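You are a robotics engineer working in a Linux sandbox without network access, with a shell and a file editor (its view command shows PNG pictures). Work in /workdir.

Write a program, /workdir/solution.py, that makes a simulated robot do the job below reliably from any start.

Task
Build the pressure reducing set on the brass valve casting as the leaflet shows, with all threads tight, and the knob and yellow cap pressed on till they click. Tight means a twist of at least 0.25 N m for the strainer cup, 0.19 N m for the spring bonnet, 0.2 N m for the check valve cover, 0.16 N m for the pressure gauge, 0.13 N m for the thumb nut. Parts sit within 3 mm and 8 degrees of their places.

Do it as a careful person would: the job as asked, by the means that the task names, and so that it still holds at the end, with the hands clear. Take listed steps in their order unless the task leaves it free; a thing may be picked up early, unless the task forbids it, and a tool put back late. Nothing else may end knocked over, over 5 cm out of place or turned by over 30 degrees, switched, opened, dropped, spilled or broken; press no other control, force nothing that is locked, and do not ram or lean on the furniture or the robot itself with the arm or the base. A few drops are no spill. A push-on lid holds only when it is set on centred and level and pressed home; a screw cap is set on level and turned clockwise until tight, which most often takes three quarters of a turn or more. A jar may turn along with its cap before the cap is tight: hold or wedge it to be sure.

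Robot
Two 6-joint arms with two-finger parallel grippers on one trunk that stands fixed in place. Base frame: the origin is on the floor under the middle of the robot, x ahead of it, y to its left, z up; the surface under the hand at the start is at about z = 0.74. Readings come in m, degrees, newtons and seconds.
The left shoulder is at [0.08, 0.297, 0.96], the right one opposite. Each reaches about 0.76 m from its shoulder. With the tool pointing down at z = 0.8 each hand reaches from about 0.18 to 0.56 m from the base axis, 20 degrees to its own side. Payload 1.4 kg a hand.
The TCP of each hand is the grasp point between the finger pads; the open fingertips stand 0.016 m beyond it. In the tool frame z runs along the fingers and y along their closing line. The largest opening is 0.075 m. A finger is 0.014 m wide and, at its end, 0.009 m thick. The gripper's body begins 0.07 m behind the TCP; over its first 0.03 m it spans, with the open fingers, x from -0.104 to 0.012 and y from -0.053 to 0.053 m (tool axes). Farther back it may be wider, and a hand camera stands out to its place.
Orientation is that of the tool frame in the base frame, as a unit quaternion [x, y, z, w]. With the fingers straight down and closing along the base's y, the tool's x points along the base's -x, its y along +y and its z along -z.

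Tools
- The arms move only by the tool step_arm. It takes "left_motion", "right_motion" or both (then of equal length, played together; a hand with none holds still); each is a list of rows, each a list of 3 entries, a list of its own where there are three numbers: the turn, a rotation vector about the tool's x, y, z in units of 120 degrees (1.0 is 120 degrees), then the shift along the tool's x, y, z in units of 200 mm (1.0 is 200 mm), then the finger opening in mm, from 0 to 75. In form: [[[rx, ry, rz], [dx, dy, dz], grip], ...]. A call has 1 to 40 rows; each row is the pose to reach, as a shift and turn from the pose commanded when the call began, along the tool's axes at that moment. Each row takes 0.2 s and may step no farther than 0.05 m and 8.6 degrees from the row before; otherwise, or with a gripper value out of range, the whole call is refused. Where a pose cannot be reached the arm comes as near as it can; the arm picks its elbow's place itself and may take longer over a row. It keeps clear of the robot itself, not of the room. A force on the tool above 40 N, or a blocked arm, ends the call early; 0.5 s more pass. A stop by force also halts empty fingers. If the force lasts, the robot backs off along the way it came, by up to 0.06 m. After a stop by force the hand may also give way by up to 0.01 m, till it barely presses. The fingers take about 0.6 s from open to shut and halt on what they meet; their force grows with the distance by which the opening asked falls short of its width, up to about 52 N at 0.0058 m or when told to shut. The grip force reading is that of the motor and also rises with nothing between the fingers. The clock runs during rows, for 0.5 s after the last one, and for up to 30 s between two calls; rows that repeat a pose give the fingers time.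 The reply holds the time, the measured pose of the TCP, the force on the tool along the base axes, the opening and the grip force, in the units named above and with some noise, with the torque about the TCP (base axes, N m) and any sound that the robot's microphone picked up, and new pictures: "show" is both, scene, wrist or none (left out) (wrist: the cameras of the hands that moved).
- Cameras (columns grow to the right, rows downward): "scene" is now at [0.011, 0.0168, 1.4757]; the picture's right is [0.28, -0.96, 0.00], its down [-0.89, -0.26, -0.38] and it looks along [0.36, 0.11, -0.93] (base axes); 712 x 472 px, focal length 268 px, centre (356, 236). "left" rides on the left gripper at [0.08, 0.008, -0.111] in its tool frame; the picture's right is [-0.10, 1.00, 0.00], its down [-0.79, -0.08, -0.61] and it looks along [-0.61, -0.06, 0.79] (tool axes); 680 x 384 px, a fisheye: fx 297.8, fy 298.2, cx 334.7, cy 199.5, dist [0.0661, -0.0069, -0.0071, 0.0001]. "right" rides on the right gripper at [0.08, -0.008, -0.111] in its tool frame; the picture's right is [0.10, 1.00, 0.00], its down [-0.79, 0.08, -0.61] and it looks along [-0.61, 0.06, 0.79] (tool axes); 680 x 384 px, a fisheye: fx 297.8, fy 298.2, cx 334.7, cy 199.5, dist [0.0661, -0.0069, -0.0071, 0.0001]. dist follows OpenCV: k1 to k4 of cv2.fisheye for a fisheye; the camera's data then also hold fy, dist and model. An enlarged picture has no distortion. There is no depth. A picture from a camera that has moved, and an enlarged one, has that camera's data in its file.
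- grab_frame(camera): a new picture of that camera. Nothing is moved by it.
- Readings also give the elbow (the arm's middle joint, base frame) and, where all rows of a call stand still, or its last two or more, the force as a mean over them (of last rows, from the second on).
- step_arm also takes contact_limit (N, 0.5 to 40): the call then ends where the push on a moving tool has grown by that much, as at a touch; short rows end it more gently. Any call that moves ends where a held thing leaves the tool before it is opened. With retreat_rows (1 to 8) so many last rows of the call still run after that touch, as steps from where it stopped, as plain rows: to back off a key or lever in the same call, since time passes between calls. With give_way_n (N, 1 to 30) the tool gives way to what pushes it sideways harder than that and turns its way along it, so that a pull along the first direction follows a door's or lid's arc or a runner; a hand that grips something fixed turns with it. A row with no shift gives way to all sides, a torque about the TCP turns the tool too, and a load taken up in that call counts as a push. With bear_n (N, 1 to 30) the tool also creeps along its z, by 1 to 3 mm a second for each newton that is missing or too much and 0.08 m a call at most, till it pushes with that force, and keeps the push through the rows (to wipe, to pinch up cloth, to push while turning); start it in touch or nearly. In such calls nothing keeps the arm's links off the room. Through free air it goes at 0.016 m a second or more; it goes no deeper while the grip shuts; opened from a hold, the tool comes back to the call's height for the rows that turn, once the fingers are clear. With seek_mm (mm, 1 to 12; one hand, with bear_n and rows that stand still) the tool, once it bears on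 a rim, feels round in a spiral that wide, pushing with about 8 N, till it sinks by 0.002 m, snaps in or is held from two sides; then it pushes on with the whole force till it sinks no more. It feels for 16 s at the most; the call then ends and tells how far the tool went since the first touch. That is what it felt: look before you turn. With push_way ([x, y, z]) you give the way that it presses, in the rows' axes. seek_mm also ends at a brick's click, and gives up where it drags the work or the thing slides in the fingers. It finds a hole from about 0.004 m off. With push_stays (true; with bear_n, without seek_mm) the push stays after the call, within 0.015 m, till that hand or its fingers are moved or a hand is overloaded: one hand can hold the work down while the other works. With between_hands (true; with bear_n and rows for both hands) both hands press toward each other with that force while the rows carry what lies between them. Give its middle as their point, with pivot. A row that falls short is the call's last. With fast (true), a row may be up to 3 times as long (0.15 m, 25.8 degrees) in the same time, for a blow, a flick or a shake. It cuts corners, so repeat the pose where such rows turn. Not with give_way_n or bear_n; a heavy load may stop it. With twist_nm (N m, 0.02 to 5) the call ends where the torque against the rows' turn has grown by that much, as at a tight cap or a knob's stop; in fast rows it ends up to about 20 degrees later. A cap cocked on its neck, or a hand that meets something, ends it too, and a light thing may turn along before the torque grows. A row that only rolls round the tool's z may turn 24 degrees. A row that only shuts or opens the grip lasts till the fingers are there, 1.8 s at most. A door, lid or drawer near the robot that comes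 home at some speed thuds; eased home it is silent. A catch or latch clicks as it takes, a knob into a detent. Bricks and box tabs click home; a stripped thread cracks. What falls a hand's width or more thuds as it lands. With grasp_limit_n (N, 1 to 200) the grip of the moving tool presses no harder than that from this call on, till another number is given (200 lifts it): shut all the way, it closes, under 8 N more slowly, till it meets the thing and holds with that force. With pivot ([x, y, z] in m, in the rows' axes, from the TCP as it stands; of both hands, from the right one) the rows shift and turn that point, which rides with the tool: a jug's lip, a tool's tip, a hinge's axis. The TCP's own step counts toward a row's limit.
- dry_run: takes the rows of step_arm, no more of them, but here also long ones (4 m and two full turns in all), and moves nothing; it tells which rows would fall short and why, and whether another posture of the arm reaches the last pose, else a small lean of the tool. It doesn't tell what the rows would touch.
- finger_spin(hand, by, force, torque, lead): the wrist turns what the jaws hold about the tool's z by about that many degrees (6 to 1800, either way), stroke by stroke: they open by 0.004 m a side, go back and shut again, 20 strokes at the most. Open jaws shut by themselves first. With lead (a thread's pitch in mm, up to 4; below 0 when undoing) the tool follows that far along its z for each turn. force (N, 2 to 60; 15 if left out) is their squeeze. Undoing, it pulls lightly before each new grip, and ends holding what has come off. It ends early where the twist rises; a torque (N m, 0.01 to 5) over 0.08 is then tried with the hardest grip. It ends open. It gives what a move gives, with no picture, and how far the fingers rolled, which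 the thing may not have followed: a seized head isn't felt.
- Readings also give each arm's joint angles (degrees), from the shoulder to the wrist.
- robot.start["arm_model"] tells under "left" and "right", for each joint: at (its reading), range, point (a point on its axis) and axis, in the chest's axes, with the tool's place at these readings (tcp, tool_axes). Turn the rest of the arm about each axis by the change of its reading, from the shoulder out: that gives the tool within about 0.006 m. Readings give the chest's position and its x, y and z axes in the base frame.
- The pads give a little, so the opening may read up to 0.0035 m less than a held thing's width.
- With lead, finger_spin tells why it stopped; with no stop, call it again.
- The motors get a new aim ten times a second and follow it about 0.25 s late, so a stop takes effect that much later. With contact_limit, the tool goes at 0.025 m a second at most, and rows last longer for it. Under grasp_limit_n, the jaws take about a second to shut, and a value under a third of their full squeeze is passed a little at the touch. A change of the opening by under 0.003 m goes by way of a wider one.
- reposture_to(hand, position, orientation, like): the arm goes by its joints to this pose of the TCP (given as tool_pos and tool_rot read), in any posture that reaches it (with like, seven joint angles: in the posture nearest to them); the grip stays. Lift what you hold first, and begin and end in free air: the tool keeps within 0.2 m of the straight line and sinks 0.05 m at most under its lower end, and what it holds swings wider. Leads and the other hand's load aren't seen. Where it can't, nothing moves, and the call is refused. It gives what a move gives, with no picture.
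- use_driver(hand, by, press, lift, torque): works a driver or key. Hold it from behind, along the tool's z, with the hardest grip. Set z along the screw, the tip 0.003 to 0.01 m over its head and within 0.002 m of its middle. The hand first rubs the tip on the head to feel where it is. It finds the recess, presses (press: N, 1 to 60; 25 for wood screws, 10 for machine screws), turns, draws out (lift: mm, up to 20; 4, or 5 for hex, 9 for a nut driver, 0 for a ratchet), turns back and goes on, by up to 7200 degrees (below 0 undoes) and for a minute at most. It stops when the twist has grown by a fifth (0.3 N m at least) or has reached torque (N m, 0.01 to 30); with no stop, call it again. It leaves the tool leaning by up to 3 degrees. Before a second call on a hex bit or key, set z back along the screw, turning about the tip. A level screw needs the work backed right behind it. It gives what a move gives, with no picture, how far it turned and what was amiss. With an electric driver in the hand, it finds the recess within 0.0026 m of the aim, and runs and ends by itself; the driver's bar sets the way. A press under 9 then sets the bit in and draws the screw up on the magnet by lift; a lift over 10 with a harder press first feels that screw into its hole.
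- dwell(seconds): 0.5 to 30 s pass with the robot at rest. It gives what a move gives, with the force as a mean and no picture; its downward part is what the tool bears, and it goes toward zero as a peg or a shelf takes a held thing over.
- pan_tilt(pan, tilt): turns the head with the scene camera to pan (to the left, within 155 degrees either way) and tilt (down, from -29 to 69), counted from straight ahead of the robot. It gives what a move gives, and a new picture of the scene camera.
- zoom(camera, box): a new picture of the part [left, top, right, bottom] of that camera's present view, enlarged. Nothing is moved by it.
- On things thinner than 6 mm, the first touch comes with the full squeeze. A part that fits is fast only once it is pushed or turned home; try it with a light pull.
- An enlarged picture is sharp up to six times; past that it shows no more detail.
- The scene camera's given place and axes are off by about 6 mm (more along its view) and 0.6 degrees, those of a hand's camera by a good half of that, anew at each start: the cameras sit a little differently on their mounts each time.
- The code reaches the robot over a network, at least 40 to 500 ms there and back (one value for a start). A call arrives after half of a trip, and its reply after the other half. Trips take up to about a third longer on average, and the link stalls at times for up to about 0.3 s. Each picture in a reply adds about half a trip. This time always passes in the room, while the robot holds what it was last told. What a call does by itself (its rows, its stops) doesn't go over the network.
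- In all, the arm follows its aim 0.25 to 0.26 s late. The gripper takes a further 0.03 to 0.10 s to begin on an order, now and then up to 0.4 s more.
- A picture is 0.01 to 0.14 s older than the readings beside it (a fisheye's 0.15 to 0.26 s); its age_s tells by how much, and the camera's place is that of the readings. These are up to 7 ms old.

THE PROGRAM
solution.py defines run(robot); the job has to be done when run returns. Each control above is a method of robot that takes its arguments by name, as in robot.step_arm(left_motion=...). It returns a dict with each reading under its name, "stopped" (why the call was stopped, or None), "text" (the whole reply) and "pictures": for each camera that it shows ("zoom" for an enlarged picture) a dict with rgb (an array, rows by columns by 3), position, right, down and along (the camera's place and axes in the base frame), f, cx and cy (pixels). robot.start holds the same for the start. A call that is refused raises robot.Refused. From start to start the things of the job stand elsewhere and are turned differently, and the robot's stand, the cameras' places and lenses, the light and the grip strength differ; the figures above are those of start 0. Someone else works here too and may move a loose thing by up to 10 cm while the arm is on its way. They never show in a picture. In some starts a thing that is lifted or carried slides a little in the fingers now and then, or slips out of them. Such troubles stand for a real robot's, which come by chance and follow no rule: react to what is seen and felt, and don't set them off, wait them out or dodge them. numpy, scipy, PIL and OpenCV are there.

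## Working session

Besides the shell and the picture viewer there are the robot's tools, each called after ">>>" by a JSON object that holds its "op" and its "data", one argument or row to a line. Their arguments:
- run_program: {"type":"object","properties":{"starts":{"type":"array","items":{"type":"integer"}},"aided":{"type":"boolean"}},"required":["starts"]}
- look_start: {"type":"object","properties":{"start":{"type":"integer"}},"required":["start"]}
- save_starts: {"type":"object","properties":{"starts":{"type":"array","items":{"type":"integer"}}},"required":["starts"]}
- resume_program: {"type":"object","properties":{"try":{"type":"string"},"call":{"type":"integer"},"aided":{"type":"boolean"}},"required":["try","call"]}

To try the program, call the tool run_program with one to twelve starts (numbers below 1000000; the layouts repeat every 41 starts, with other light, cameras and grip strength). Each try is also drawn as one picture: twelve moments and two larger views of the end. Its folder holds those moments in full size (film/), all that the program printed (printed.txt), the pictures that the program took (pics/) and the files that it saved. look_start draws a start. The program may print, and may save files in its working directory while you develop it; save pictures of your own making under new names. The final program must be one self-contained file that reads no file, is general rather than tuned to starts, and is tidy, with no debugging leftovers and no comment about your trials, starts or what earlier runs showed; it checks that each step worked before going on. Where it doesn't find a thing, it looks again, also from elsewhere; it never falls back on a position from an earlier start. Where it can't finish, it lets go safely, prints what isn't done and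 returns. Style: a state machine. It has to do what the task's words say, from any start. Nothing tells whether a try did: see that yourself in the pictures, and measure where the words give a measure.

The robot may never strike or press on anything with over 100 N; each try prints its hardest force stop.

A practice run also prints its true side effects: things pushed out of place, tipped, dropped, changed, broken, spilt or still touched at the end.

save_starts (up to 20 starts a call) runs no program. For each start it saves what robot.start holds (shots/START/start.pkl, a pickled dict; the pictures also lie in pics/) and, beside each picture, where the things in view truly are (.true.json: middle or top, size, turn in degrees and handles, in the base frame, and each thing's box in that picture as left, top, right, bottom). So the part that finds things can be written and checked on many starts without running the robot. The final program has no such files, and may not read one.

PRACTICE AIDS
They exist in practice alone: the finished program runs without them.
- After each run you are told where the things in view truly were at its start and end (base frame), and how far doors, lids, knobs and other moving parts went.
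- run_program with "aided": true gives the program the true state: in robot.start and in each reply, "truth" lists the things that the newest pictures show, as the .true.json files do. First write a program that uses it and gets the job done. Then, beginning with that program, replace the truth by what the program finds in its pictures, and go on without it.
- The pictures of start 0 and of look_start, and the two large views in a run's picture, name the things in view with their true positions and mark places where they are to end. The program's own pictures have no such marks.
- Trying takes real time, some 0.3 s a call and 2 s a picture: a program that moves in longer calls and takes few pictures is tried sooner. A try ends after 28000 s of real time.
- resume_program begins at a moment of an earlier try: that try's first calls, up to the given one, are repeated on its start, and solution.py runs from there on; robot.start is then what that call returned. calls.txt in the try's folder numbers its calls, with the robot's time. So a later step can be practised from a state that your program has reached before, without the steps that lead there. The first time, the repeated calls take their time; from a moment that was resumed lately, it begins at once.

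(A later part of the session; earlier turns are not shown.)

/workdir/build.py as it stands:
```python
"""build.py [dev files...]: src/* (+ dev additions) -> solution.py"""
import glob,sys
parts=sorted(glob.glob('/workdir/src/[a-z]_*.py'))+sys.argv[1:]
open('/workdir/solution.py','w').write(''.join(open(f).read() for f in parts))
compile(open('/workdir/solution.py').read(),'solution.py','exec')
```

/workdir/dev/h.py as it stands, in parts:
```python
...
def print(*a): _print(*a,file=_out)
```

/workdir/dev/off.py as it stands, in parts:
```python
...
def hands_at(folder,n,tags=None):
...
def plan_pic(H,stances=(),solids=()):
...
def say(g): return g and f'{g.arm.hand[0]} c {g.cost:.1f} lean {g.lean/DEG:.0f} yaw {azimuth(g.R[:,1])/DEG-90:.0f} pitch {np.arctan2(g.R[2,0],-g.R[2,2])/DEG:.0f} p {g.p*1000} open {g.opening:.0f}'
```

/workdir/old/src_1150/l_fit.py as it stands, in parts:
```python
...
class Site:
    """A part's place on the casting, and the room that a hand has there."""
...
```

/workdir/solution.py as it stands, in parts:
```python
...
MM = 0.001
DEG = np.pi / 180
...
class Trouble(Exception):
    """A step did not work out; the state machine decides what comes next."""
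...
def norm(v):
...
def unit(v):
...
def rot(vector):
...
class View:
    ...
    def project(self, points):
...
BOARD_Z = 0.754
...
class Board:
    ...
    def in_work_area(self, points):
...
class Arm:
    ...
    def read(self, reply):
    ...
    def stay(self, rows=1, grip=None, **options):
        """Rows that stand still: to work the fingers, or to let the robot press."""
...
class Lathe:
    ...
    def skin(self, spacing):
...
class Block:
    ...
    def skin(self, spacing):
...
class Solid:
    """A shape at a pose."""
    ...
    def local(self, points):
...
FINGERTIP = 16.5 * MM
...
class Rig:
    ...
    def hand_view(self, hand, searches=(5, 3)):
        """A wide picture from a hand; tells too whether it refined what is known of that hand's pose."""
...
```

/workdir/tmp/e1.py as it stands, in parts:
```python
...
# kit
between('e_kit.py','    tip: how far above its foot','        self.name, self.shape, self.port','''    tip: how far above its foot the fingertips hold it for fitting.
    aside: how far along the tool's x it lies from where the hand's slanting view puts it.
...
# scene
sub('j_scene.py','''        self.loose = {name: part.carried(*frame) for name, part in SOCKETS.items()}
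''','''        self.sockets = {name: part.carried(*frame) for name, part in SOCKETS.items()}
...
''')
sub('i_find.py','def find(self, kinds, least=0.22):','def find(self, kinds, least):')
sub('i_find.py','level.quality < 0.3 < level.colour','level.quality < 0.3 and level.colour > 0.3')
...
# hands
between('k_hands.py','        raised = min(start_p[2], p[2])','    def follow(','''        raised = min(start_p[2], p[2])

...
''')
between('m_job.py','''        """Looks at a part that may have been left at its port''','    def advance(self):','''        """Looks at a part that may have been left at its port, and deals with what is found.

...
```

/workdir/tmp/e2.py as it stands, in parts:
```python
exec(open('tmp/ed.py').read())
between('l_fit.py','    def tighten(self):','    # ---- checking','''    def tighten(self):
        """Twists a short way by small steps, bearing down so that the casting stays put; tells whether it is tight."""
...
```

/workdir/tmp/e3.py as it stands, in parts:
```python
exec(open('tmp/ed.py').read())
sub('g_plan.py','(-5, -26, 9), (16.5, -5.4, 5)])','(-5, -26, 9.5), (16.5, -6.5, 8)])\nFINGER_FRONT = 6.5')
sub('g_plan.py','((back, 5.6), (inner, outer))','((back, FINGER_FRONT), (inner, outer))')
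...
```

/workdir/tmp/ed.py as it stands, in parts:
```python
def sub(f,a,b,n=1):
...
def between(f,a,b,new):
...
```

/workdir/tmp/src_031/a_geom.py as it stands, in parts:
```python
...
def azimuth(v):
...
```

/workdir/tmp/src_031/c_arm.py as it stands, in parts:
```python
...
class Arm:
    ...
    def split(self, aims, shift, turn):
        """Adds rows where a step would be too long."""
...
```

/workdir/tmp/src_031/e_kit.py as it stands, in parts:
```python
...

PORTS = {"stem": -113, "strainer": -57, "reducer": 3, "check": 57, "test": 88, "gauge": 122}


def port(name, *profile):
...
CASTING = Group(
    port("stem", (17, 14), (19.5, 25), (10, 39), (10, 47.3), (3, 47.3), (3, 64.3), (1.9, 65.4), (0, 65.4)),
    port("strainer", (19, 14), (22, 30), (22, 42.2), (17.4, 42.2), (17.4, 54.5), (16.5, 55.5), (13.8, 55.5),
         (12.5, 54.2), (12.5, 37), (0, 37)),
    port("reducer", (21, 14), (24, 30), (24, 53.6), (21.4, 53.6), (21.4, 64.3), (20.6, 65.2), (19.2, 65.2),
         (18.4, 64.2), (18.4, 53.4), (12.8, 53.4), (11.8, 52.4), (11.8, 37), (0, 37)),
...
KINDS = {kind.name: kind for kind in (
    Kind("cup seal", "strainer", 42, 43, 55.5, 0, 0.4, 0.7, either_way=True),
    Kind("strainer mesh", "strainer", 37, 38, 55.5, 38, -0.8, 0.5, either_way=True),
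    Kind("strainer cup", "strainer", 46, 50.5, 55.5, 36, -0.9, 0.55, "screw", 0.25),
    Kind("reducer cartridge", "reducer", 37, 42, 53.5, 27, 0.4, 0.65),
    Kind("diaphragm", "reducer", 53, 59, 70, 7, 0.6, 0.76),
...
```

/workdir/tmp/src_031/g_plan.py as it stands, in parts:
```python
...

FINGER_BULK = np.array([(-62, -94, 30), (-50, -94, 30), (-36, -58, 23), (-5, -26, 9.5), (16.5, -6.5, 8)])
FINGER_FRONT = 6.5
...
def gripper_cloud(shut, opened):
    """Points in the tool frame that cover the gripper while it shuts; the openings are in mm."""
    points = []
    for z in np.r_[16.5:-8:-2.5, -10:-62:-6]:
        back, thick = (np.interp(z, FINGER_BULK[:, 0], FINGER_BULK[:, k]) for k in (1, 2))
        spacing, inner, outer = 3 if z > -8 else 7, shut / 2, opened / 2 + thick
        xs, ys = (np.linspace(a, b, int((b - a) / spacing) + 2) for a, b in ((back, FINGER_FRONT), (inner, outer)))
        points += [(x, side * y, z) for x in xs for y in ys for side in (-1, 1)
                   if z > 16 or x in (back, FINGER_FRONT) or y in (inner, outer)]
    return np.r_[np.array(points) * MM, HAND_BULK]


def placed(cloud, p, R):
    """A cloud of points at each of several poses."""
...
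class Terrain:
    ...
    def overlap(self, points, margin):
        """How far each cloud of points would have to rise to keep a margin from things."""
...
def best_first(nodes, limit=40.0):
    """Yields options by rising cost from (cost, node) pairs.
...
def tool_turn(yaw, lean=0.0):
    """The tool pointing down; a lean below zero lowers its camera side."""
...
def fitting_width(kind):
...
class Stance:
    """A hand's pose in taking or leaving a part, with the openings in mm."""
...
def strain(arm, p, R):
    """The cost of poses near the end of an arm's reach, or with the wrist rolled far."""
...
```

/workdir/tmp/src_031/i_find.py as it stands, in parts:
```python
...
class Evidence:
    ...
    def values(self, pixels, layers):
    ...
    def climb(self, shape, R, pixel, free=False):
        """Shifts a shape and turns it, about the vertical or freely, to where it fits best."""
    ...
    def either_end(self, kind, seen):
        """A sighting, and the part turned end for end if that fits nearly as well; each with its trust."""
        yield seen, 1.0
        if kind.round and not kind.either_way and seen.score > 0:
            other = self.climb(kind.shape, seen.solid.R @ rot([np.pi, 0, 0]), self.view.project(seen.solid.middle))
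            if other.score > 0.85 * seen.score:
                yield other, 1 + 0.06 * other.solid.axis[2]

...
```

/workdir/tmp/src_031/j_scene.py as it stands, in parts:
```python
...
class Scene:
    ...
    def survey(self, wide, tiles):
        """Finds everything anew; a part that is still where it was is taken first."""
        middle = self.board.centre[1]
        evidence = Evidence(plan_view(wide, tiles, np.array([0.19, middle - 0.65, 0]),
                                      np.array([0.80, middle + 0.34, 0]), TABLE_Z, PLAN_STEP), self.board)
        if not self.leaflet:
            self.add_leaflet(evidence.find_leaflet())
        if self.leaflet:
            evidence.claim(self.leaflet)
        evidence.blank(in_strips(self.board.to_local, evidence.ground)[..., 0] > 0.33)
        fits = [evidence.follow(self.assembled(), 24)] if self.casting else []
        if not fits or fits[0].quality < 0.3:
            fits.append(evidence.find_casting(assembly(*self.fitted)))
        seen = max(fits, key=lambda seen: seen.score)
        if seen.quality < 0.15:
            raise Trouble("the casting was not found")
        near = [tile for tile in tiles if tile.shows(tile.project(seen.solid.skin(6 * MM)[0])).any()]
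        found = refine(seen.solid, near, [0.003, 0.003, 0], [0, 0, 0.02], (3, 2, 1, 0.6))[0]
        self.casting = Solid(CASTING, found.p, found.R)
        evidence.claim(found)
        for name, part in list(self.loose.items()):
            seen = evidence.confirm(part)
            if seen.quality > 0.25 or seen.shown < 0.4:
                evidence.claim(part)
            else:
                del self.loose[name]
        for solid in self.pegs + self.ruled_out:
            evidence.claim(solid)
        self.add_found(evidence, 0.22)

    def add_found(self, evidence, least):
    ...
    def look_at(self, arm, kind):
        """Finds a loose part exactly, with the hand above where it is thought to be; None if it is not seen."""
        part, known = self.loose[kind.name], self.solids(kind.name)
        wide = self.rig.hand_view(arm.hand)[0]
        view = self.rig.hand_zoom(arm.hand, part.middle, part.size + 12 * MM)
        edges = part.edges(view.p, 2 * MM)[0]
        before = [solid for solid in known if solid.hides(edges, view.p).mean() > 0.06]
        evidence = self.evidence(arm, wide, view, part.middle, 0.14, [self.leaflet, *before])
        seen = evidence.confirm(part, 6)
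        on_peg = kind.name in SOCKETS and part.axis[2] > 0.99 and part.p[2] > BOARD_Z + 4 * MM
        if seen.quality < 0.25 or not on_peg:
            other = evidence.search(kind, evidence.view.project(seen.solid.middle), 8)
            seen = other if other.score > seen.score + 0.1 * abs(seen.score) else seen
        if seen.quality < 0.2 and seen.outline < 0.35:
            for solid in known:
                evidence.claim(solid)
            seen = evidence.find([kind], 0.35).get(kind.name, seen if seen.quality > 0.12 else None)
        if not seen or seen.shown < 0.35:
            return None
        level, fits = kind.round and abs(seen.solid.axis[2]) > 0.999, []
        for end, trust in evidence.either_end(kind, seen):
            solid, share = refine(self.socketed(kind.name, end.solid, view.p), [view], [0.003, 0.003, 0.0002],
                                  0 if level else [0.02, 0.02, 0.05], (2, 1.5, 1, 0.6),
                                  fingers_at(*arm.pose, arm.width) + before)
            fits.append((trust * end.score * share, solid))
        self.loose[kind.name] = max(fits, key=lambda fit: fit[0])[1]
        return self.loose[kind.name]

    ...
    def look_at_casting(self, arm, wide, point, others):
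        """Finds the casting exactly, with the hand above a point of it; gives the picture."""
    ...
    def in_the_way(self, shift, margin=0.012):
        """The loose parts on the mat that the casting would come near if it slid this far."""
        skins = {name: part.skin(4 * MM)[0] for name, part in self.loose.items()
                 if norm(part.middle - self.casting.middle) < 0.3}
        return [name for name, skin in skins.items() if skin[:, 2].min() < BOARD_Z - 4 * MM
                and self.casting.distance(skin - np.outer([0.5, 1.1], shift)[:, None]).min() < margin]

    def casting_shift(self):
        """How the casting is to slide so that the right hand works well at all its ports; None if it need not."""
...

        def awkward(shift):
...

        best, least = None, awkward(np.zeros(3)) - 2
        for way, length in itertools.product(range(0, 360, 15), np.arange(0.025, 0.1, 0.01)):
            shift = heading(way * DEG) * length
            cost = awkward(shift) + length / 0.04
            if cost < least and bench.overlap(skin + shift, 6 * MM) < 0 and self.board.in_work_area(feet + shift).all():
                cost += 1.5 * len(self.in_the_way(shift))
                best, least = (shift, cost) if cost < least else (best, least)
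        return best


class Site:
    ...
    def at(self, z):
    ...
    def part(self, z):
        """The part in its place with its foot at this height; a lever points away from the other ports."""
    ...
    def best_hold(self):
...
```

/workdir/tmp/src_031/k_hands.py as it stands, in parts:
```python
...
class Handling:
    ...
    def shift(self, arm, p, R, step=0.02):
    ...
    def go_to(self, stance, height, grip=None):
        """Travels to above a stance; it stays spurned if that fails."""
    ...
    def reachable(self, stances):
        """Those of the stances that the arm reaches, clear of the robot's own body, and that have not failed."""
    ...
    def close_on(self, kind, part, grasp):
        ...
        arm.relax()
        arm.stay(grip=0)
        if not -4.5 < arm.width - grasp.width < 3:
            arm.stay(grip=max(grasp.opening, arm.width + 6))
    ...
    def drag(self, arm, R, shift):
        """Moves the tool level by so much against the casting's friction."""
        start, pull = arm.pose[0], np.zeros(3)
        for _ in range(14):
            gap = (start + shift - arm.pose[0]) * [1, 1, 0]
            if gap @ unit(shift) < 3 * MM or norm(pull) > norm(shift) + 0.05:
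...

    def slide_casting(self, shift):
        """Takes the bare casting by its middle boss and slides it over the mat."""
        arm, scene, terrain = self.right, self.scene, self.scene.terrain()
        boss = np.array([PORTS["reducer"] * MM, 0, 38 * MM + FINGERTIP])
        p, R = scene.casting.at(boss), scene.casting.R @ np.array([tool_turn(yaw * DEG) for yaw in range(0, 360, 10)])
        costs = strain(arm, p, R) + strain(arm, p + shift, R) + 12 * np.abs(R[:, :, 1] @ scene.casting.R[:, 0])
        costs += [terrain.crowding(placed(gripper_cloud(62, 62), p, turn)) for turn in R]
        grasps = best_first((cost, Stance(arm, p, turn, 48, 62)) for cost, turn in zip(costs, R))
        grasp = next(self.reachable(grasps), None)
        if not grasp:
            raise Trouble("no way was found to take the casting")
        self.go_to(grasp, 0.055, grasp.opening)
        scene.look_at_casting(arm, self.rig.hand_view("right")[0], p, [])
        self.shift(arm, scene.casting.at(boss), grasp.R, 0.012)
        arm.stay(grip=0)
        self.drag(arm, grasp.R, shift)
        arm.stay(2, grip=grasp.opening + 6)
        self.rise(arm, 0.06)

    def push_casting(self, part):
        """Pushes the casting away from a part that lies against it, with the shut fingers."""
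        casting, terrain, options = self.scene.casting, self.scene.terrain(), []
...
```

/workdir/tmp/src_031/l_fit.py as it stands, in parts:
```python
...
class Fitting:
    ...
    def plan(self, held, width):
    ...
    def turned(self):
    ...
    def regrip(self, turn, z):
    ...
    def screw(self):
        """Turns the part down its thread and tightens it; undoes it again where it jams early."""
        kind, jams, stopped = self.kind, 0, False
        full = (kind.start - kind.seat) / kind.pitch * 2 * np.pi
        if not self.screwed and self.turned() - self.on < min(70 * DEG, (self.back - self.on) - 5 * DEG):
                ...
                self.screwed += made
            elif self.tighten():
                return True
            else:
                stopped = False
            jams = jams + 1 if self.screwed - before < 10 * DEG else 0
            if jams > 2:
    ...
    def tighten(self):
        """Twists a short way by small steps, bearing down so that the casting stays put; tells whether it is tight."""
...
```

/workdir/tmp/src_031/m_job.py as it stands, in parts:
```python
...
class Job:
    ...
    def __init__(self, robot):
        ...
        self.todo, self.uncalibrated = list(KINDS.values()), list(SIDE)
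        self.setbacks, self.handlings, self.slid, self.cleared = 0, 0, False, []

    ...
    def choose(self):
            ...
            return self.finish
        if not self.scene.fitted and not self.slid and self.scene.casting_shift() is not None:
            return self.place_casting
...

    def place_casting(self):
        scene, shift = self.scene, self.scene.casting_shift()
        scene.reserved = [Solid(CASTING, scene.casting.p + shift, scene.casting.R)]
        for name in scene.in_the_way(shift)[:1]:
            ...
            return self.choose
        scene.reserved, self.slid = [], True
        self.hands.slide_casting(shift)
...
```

```bash
cd /workdir && F="031_start3 031_start9 031_start17 031_start18 031_start20 031_start21 031_start24 031_start25 031_start26 031_start27 031_start28"; cp solution.py tmp/sol_031.py; python3 dev/b1.py $F > tmp/o1.txt 2>&1 &
sleep 5; cd /workdir && python3 - <<'E'
exec(open('tmp/ed.py').read())
sub('g_plan.py','[(-62, -94, 30), (-50, -94, 30), (-36, -58, 23),','[(-62, -96, 30), (-45, -96, 30), (-34, -58, 23),')
sub('g_plan.py','np.r_[16.5:-8:-2.5, -10:-62:-6]','np.r_[16.5:-8:-2.5, -9:-62:-6]')
sub('i_find.py','''        if kind.round and not kind.either_way and seen.score > 0:
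            other = self.climb(kind.shape, seen.solid.R @ rot([np.pi, 0, 0]), self.view.project(seen.solid.middle))
            if other.score > 0.85 * seen.score:''','''        if not kind.either_way and seen.score > 0:
            other = self.climb(kind.shape, seen.solid.R @ rot([np.pi, 0, 0]), self.view.project(seen.solid.middle))
            if other.score > 0.8 * seen.score:''')
sub('i_find.py','and the part turned end for end if','and the part turned over if')
sub('j_scene.py','''            fits.append((trust * end.score * share, solid))''','''            expected = not kind.round and solid.axis @ part.axis > 0.9
            fits.append((trust * (1 + 0.12 * expected) * end.score * share, solid))''')
sub('j_scene.py','''        self.add_found(evidence, 0.22)''','''        self.add_found(evidence, 0.55 if self.ruled_out else 0.22)''')
sub('j_scene.py','''"""Finds everything anew; a part that is still where it was is taken first."""''','''"""Finds everything anew: first what is still where it was; after a false sighting, only what is plain."""''')
sub('j_scene.py','np.outer([0.5, 1.1], shift)[:, None]','np.outer([0.3, 0.55, 0.8, 1.1], shift)[:, None]')
sub('j_scene.py','''        return [name for name, skin in skins.items() if skin[:, 2].min() < BOARD_Z - 4 * MM
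''','''        return [name for name, skin in skins.items() if skin[:, 2].min() < BOARD_Z - 4 * MM
''')
sub('j_scene.py','if norm(part.middle - self.casting.middle) < 0.3}','if norm(part.middle - self.casting.middle) < 0.22 + norm(shift)}')
sub('j_scene.py','np.arange(0.025, 0.1, 0.01)):','np.arange(0.025, 0.24, 0.01)):')
sub('j_scene.py','''            if cost < least and bench.overlap(skin + shift, 6 * MM) < 0 and self.board.in_work_area(feet + shift).all():
''','''            if (cost < least and self.board.in_work_area(feet + shift).all()
                    and all(bench.overlap(skin + shift * share, margin) < 0
                            for share, margin in ((1, 6 * MM), (0.7, 3 * MM), (0.4, 1.5 * MM)))):
''')
sub('k_hands.py','for _ in range(14):\n            gap','for _ in range(32):\n            gap')
between('k_hands.py','    def slide_casting(self, shift):','        arm.stay(grip=0)\n        self.drag(arm, grasp.R, shift)','''    def slide_casting(self, shift):
        """Takes the bare casting by one of its bosses and slides it over the mat."""
        arm, scene, casting, terrain, options = self.right, self.scene, self.scene.casting, self.scene.terrain(), []

        def crowding(p, R, width):
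            cloud = placed(gripper_cloud(width + 14, width + 14), p, R)
            yield terrain.crowding(cloud), Stance(arm, p, R, width, width + 14)

        for (name, width), lean in itertools.product(BOSSES.items(), (0, 20, -20, -35)):
            R = casting.R @ np.array([tool_turn(yaw * DEG, lean * DEG) for yaw in range(0, 360, 10)])
            p = casting.at([PORTS[name] * MM, 0, 38 * MM]) - R[:, :, 2] * FINGERTIP
            costs = strain(arm, p, R) + strain(arm, p + shift, R) + 12 * np.abs(R[:, :, 1] @ casting.R[:, 0])
            costs += abs(lean) / 10 + abs(PORTS[name]) * (0.02 + 0.08 * abs(unit(shift) @ casting.R[:, 1]))
            options += [(cost, partial(crowding, *pose, width)) for cost, *pose in zip(costs, p, R)]
        grasp = next(self.reachable(best_first(options)), None)
        if not grasp:
            raise Trouble("no way was found to take the casting")
        self.go_to(grasp, 0.055, grasp.opening)
        scene.look_at_casting(arm, self.rig.hand_view("right")[0], grasp.p, [])
        self.shift(arm, scene.casting.at(casting.local(grasp.p)), grasp.R, 0.012)
''')
sub('e_kit.py','''"test": 88, "gauge": 122}
''','''"test": 88, "gauge": 122}
BOSSES = {"reducer": 48, "strainer": 44, "check": 33}
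''')
sub('m_job.py' if 'def place_casting' in open('src/m_job.py').read() else 'l_fit.py','''        scene.reserved = [Solid(CASTING, scene.casting.p + shift, scene.casting.R)]''','''        scene.reserved = [Solid(CASTING, scene.casting.p + shift * share, scene.casting.R) for share in (0.4, 0.7, 1)]''')
sub('m_job.py','scene.reserved, self.slid = [], True','scene.reserved, self.slides = [], self.slides + 1')
sub('m_job.py','self.setbacks, self.handlings, self.slid, self.cleared = 0, 0, False, []','self.setbacks, self.handlings, self.slides, self.cleared = 0, 0, 0, []')
sub('m_job.py','not self.slid and self.scene','self.slides < 3 and self.scene')
sub('l_fit.py','''            elif self.tighten():
                return True
            else:
                stopped = False
''','''            elif not self.tighten():
                stopped = False
            elif self.screwed > min(full - 15 * DEG, early + 200 * DEG * (self.screwed < early + 10 * DEG)):
                return True
''') if 0 else None
E
sed -n '/def slide_casting/,/def push_casting/p' src/k_hands.py; wait; cat tmp/o1.txt
```

```text
    def slide_casting(self, shift):
        """Takes the bare casting by one of its bosses and slides it over the mat."""
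        arm, scene, casting, terrain, options = self.right, self.scene, self.scene.casting, self.scene.terrain(), []

        def crowding(p, R, width):
            cloud = placed(gripper_cloud(width + 14, width + 14), p, R)
            yield terrain.crowding(cloud), Stance(arm, p, R, width, width + 14)

        for (name, width), lean in itertools.product(BOSSES.items(), (0, 20, -20, -35)):
            R = casting.R @ np.array([tool_turn(yaw * DEG, lean * DEG) for yaw in range(0, 360, 10)])
            p = casting.at([PORTS[name] * MM, 0, 38 * MM]) - R[:, :, 2] * FINGERTIP
            costs = strain(arm, p, R) + strain(arm, p + shift, R) + 12 * np.abs(R[:, :, 1] @ casting.R[:, 0])
            costs += abs(lean) / 10 + abs(PORTS[name]) * (0.02 + 0.08 * abs(unit(shift) @ casting.R[:, 1]))
            options += [(cost, partial(crowding, *pose, width)) for cost, *pose in zip(costs, p, R)]
        grasp = next(self.reachable(best_first(options)), None)
        if not grasp:
            raise Trouble("no way was found to take the casting")
        self.go_to(grasp, 0.055, grasp.opening)
        scene.look_at_casting(arm, self.rig.hand_view("right")[0], grasp.p, [])
        self.shift(arm, scene.casting.at(casting.local(grasp.p)), grasp.R, 0.012)
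        arm.stay(grip=0)
        self.drag(arm, grasp.R, shift)
        arm.stay(2, grip=grasp.opening + 6)
        self.rise(arm, 0.06)

    def push_casting(self, part):
3 cup 1.2/245 bonn 1.4/240 wash 0.7 valv 0.5 cove 3.4/90 cap 1.2 gaug 1.9/195 leve 3.0 nut 2.3/165
9 cup 1.3/240 bonn 1.3/240 wash 0.9 valv 0.2 cove 3.7/100 cap 1.1 gaug 1.8/205 leve 3.3 nut 2.5/135
17 cup 1.2/240 bonn 1.3/240 wash 0.8 valv 0.1 cove 3.4/105 cap 1.0 gaug 1.6/215 leve 3.3 nut 2.5/140
18 cup 1.3/240 bonn 1.4/235 wash 0.9 valv 0.6 cove 5.0/65 cap 1.4 gaug 2.2/170 leve 3.2 nut 2.3/165
20 cup 1.2/240 bonn 1.3/240 wash 0.4 valv 0.1 cove 3.1/105 cap 0.8 gaug 1.8/235 leve 2.9 nut 4.9/85
21 cup 1.7/240 bonn 1.6/235 wash 0.8 valv 0.6 cove 4.4/75 cap 1.4 gaug 2.2/180 leve 3.4 nut 2.5/155
24 cup 1.3/240 bonn 1.4/240 wash 1.3 valv 0.6 cove 4.5/70 cap 1.4 gaug 2.1/180 leve 3.1 nut 2.4/160
25 cup 1.4/240 bonn 1.6/240 wash 1.0 valv 0.5 cove 3.9/95 cap 1.3 gaug 2.1/195 leve 3.3 nut 2.4/145
26 cup 1.2/240 bonn 1.5/240 wash 1.1 valv 0.4 cove 3.9/80 cap 1.3 gaug 2.0/190 leve 3.0 nut 2.3/165
27 cup 1.2/245 bonn 1.4/240 wash 0.7 valv 0.4 cove 4.0/80 cap 1.3 gaug 2.1/185 leve 3.0 nut 2.2/170
28 cup 1.4/240 bonn 1.2/245 wash 1.6 valv 0.9 cove 8.1/35 cap 2.3 gaug 2.4/140 leve 4.5 nut 2.1/195
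```

```bash
cd /workdir && python3 - <<'E'
exec(open('tmp/ed.py').read())
sub('l_fit.py','''            elif self.tighten():
                return True
            else:
                stopped = False
''','''            elif not self.tighten():
                stopped = False
            elif self.screwed > full - 15 * DEG or self.screwed < early + 12 * DEG:
                return True
            else:
                early, stopped = self.screwed, True
                self.regrip(self.back if self.back - self.turned() > 20 * DEG else min(self.on + 25 * DEG, self.back), z)
''')
sub('l_fit.py','''tightens it; undoes it again where it jams early."""
        kind, jams, stopped = self.kind, 0, False
''','''tightens it; undoes it again where it jams.

        One that seems tight too soon is tried again from another side, as the hand may have met something.
        """
        kind, jams, stopped, early = self.kind, 0, False, -np.inf
''')
E
python3 build.py dev/h.py dev/y.py dev/z.py; F="031_start3 031_start9 031_start17 031_start18 031_start20 031_start21 031_start24 031_start25 031_start26 031_start27 031_start28"; python3 dev/b1.py $F > tmp/o2.txt 2>&1 &
cd /workdir; cat > tmp/a6.py <<'E'
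exec(open('/workdir/dev/off.py').read())
H=hands_at('031_start29',60); S=H.scene; print(S.casting.p, azimuth(S.casting.R[:,0])/DEG)
t=time.time(); sh=S.casting_shift(); print('shift',sh*1000,S.in_the_way(sh),round(time.time()-t,1))
got=[]
class Stop(Exception): pass
def go(g,*a): got.append(g); raise Stop
H.go_to=go
try: H.slide_casting(sh)
except Stop: print(say(got[0]),S.casting.local(got[0].p)*1000)
moved=Solid(CASTING,S.casting.p+sh,S.casting.R)
im=plan_pic(H,got,[moved]); cv2.imwrite('/workdir/tmp/m.png',im[...,::-1])
S.casting=moved; print('again',S.casting_shift())
out=[]
for i,k in enumerate(KINDS.values()):
    if k.name not in('strainer cup','spring bonnet','fibre washer','check valve','check valve cover','test point cap','pressure gauge','stop lever','thumb nut'): continue
    S.fitted=list(KINDS)[:i]; S.loose={n:p for n,p in S.loose.items() if n not in S.fitted}
    s=Site(S,k); c,y,on,back=s.plan(s.best_hold(),fitting_width(k))
    out.append(f'{k.name.split()[-1][:4]} {c:.1f}'+(f'/{(back-on)/DEG:.0f}' if k.fix=='screw' else ''))
print(*out)
E
rm -f tmp/m.png; python3 tmp/a6.py; wait; cat tmp/o2.txt
```

```text
[ 0.56 -0.34  0.74] -4.594816127716383
shift [-140.06   37.53    0.  ] [] 0.8
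r c 4.6 lean 0 yaw -5 pitch -0 p [ 500.91 -336.73  794.5 ] open 58 [-57.   -0.   54.5]
again None
cup 1.2/240 bonn 1.3/240 wash 0.9 valv 0.2 cove 3.0/100 cap 1.0 gaug 4.3/105 leve 2.6 nut 7.0/50
3 cup 1.2/245 bonn 1.4/240 wash 0.7 valv 0.5 cove 3.4/90 cap 1.2 gaug 1.9/190 leve 3.0 nut 2.4/160
9 cup 1.3/240 bonn 1.3/240 wash 0.9 valv 0.2 cove 3.7/100 cap 1.1 gaug 1.8/200 leve 3.3 nut 2.6/135
17 cup 1.2/240 bonn 1.3/240 wash 0.8 valv 0.1 cove 3.4/105 cap 1.0 gaug 1.6/210 leve 3.3 nut 2.5/135
18 cup 1.3/240 bonn 1.4/235 wash 0.9 valv 0.6 cove 5.0/65 cap 1.4 gaug 2.2/165 leve 3.2 nut 2.3/165
20 cup 1.2/240 bonn 1.3/240 wash 0.4 valv 0.1 cove 3.1/105 cap 0.8 gaug 1.8/235 leve 2.9 nut 4.9/85
21 cup 1.7/240 bonn 1.6/235 wash 0.8 valv 0.6 cove 4.4/75 cap 1.4 gaug 2.2/175 leve 3.4 nut 2.5/155
24 cup 1.3/240 bonn 1.4/240 wash 1.3 valv 0.6 cove 4.5/70 cap 1.4 gaug 2.1/175 leve 3.1 nut 2.4/160
25 cup 1.4/240 bonn 1.6/240 wash 1.0 valv 0.5 cove 3.9/95 cap 1.3 gaug 2.2/190 leve 3.3 nut 2.5/140
26 cup 1.2/240 bonn 1.5/240 wash 1.1 valv 0.4 cove 3.9/80 cap 1.3 gaug 2.0/185 leve 3.0 nut 2.4/160
27 cup 1.2/245 bonn 1.4/240 wash 0.7 valv 0.4 cove 4.0/80 cap 1.3 gaug 2.1/180 leve 3.0 nut 2.3/165
28 cup 1.4/240 bonn 1.2/245 wash 1.6 valv 0.9 cove 8.1/35 cap 2.3 gaug 2.4/135 leve 4.5 nut 2.1/195
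```

View /workdir/tmp/m.png

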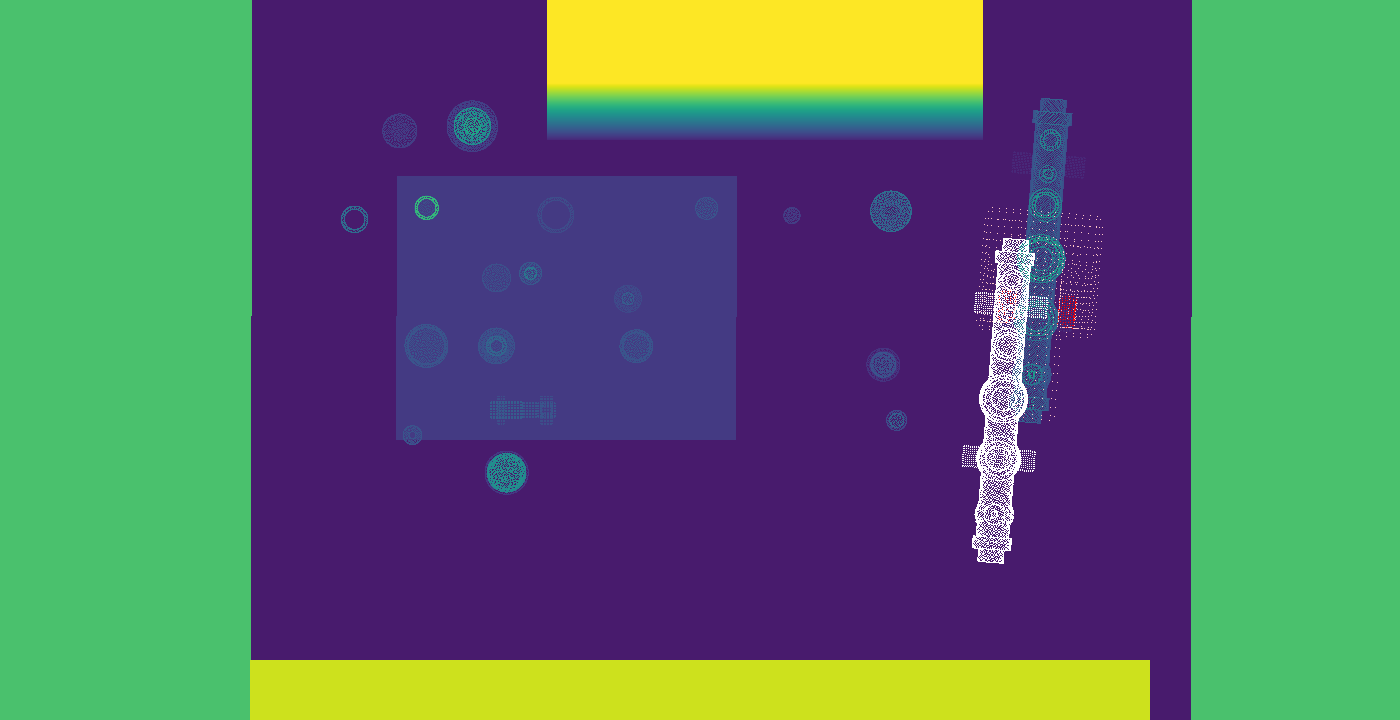

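```bash
cd /workdir && grep -l CRASH runs/02[6-9]_*/OUT.txt runs/03*/OUT.txt; echo "SKIP=7" > dev/z.py; python3 build.py dev/h.py dev/y.py dev/z.py; python3 dev/lint.py solution.py | head -5; cat dev/h.py | head -50; rm -rf tmp/src_032; cp -r src tmp/src_032; df -h /workdir | tail -1
```

```text
undefined set()
unused ['unstash', 'keep', 'T_of', 'off_of', 'persistent_id', 'persistent_load'] ['_', 'START']
unread attrs set()
long [669, 1468, 1864, 1917, 1919, 2126, 2208, 2609, 2646, 2855, 3092, 3099, 3113, 3124, 3148, 3149, 3155, 3160, 3162, 3164, 3172, 3179, 3181, 3185, 3186, 3188, 3192, 3210, 3211, 3216, 3222, 3224, 3236, 3248]


# ---- dev harness
import pickle, time, sys, io, os, json, traceback
np.set_printoptions(precision=2,suppress=True,linewidth=220)
class Counted:
    def __init__(self,robot,n=0): self.__dict__.update(r=robot,n=n,start=robot.start,Refused=robot.Refused,last=robot.start,t=robot.start.get('t',0),truth={},f=open('CALLS.pkl','wb'),rig=None,npic=0)
    def __getattr__(self,k):
        f=getattr(self.r,k)
        def g(**kw):
            rep=f(**kw); self.n+=1; self.last=rep; self.t=rep.get('t',self.t)
            if rep.get('pictures'): self.npic=self.n
            for o in rep.get('truth') or []: self.truth[o['name']]=o
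            pickle.dump((self.n,k,kw,{a:b for a,b in rep.items() if a!='pictures'},{h:a.aim for h,a in self.rig.arms.items()} if self.rig else None),self.f); self.f.flush()
            return rep
        return g
class _P(pickle.Pickler):
    def persistent_id(self,o):
        if isinstance(o,(int,float,str,tuple,list,dict,np.ndarray)): return None
        if isinstance(o,Counted): return 'robot'
        if isinstance(o,type) and globals().get(o.__name__) is o: return 'class:'+o.__name__
        if 'KINDS' in globals():
            for k,v in KINDS.items():
                if o is v: return 'kind:'+k
                if o is v.shape: return 'shape:'+k
            if o is CASTING: return 'class:CASTING'
class _U(pickle.Unpickler):
    def persistent_load(self,k): return self.robot if k=='robot' else (KINDS[k[5:]] if k.startswith('kind:') else SHAPES[k[6:]] if k.startswith('shape:') else globals()[k[6:]])
    def find_class(self,m,n):
        return globals()[n] if n in globals() and isinstance(globals()[n],type) else super().find_class(m,n)
def stash(robot,obj,tag=''):
    with open(f'st_{robot.n}.pkl','wb') as f: _P(f).dump(obj)
    print(f'[stash {robot.n} t={robot.t:.0f} {tag}]')
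def unstash(robot,folder,n):
    with open(f'/workdir/runs/{folder}/st_{n}.pkl','rb') as f:
        u=_U(f); u.robot=robot; robot.n=n; return u.load()
def keep(name,v):
    cv2.imwrite(name+'.png',v.rgb[:,:,::-1])
    json.dump(dict(position=v.p.tolist(),right=v.R[:,0].tolist(),down=v.R[:,1].tolist(),along=v.R[:,2].tolist(),f=v.f[0],fy=v.f[1],cx=v.centre[0],cy=v.centre[1],**({} if v.dist is None else dict(dist=v.dist.tolist(),model='fisheye'))),open(name+'.json','w'))
START=int(os.getcwd().split('start')[-1]) if 'start' in os.getcwd() else int(os.environ.get('START',1))
_out=open('OUT.txt','w',buffering=1); _print=print
def print(*a): _print(*a,file=_out)
/dev/vda        252G  7.2G   75G   9% /
```

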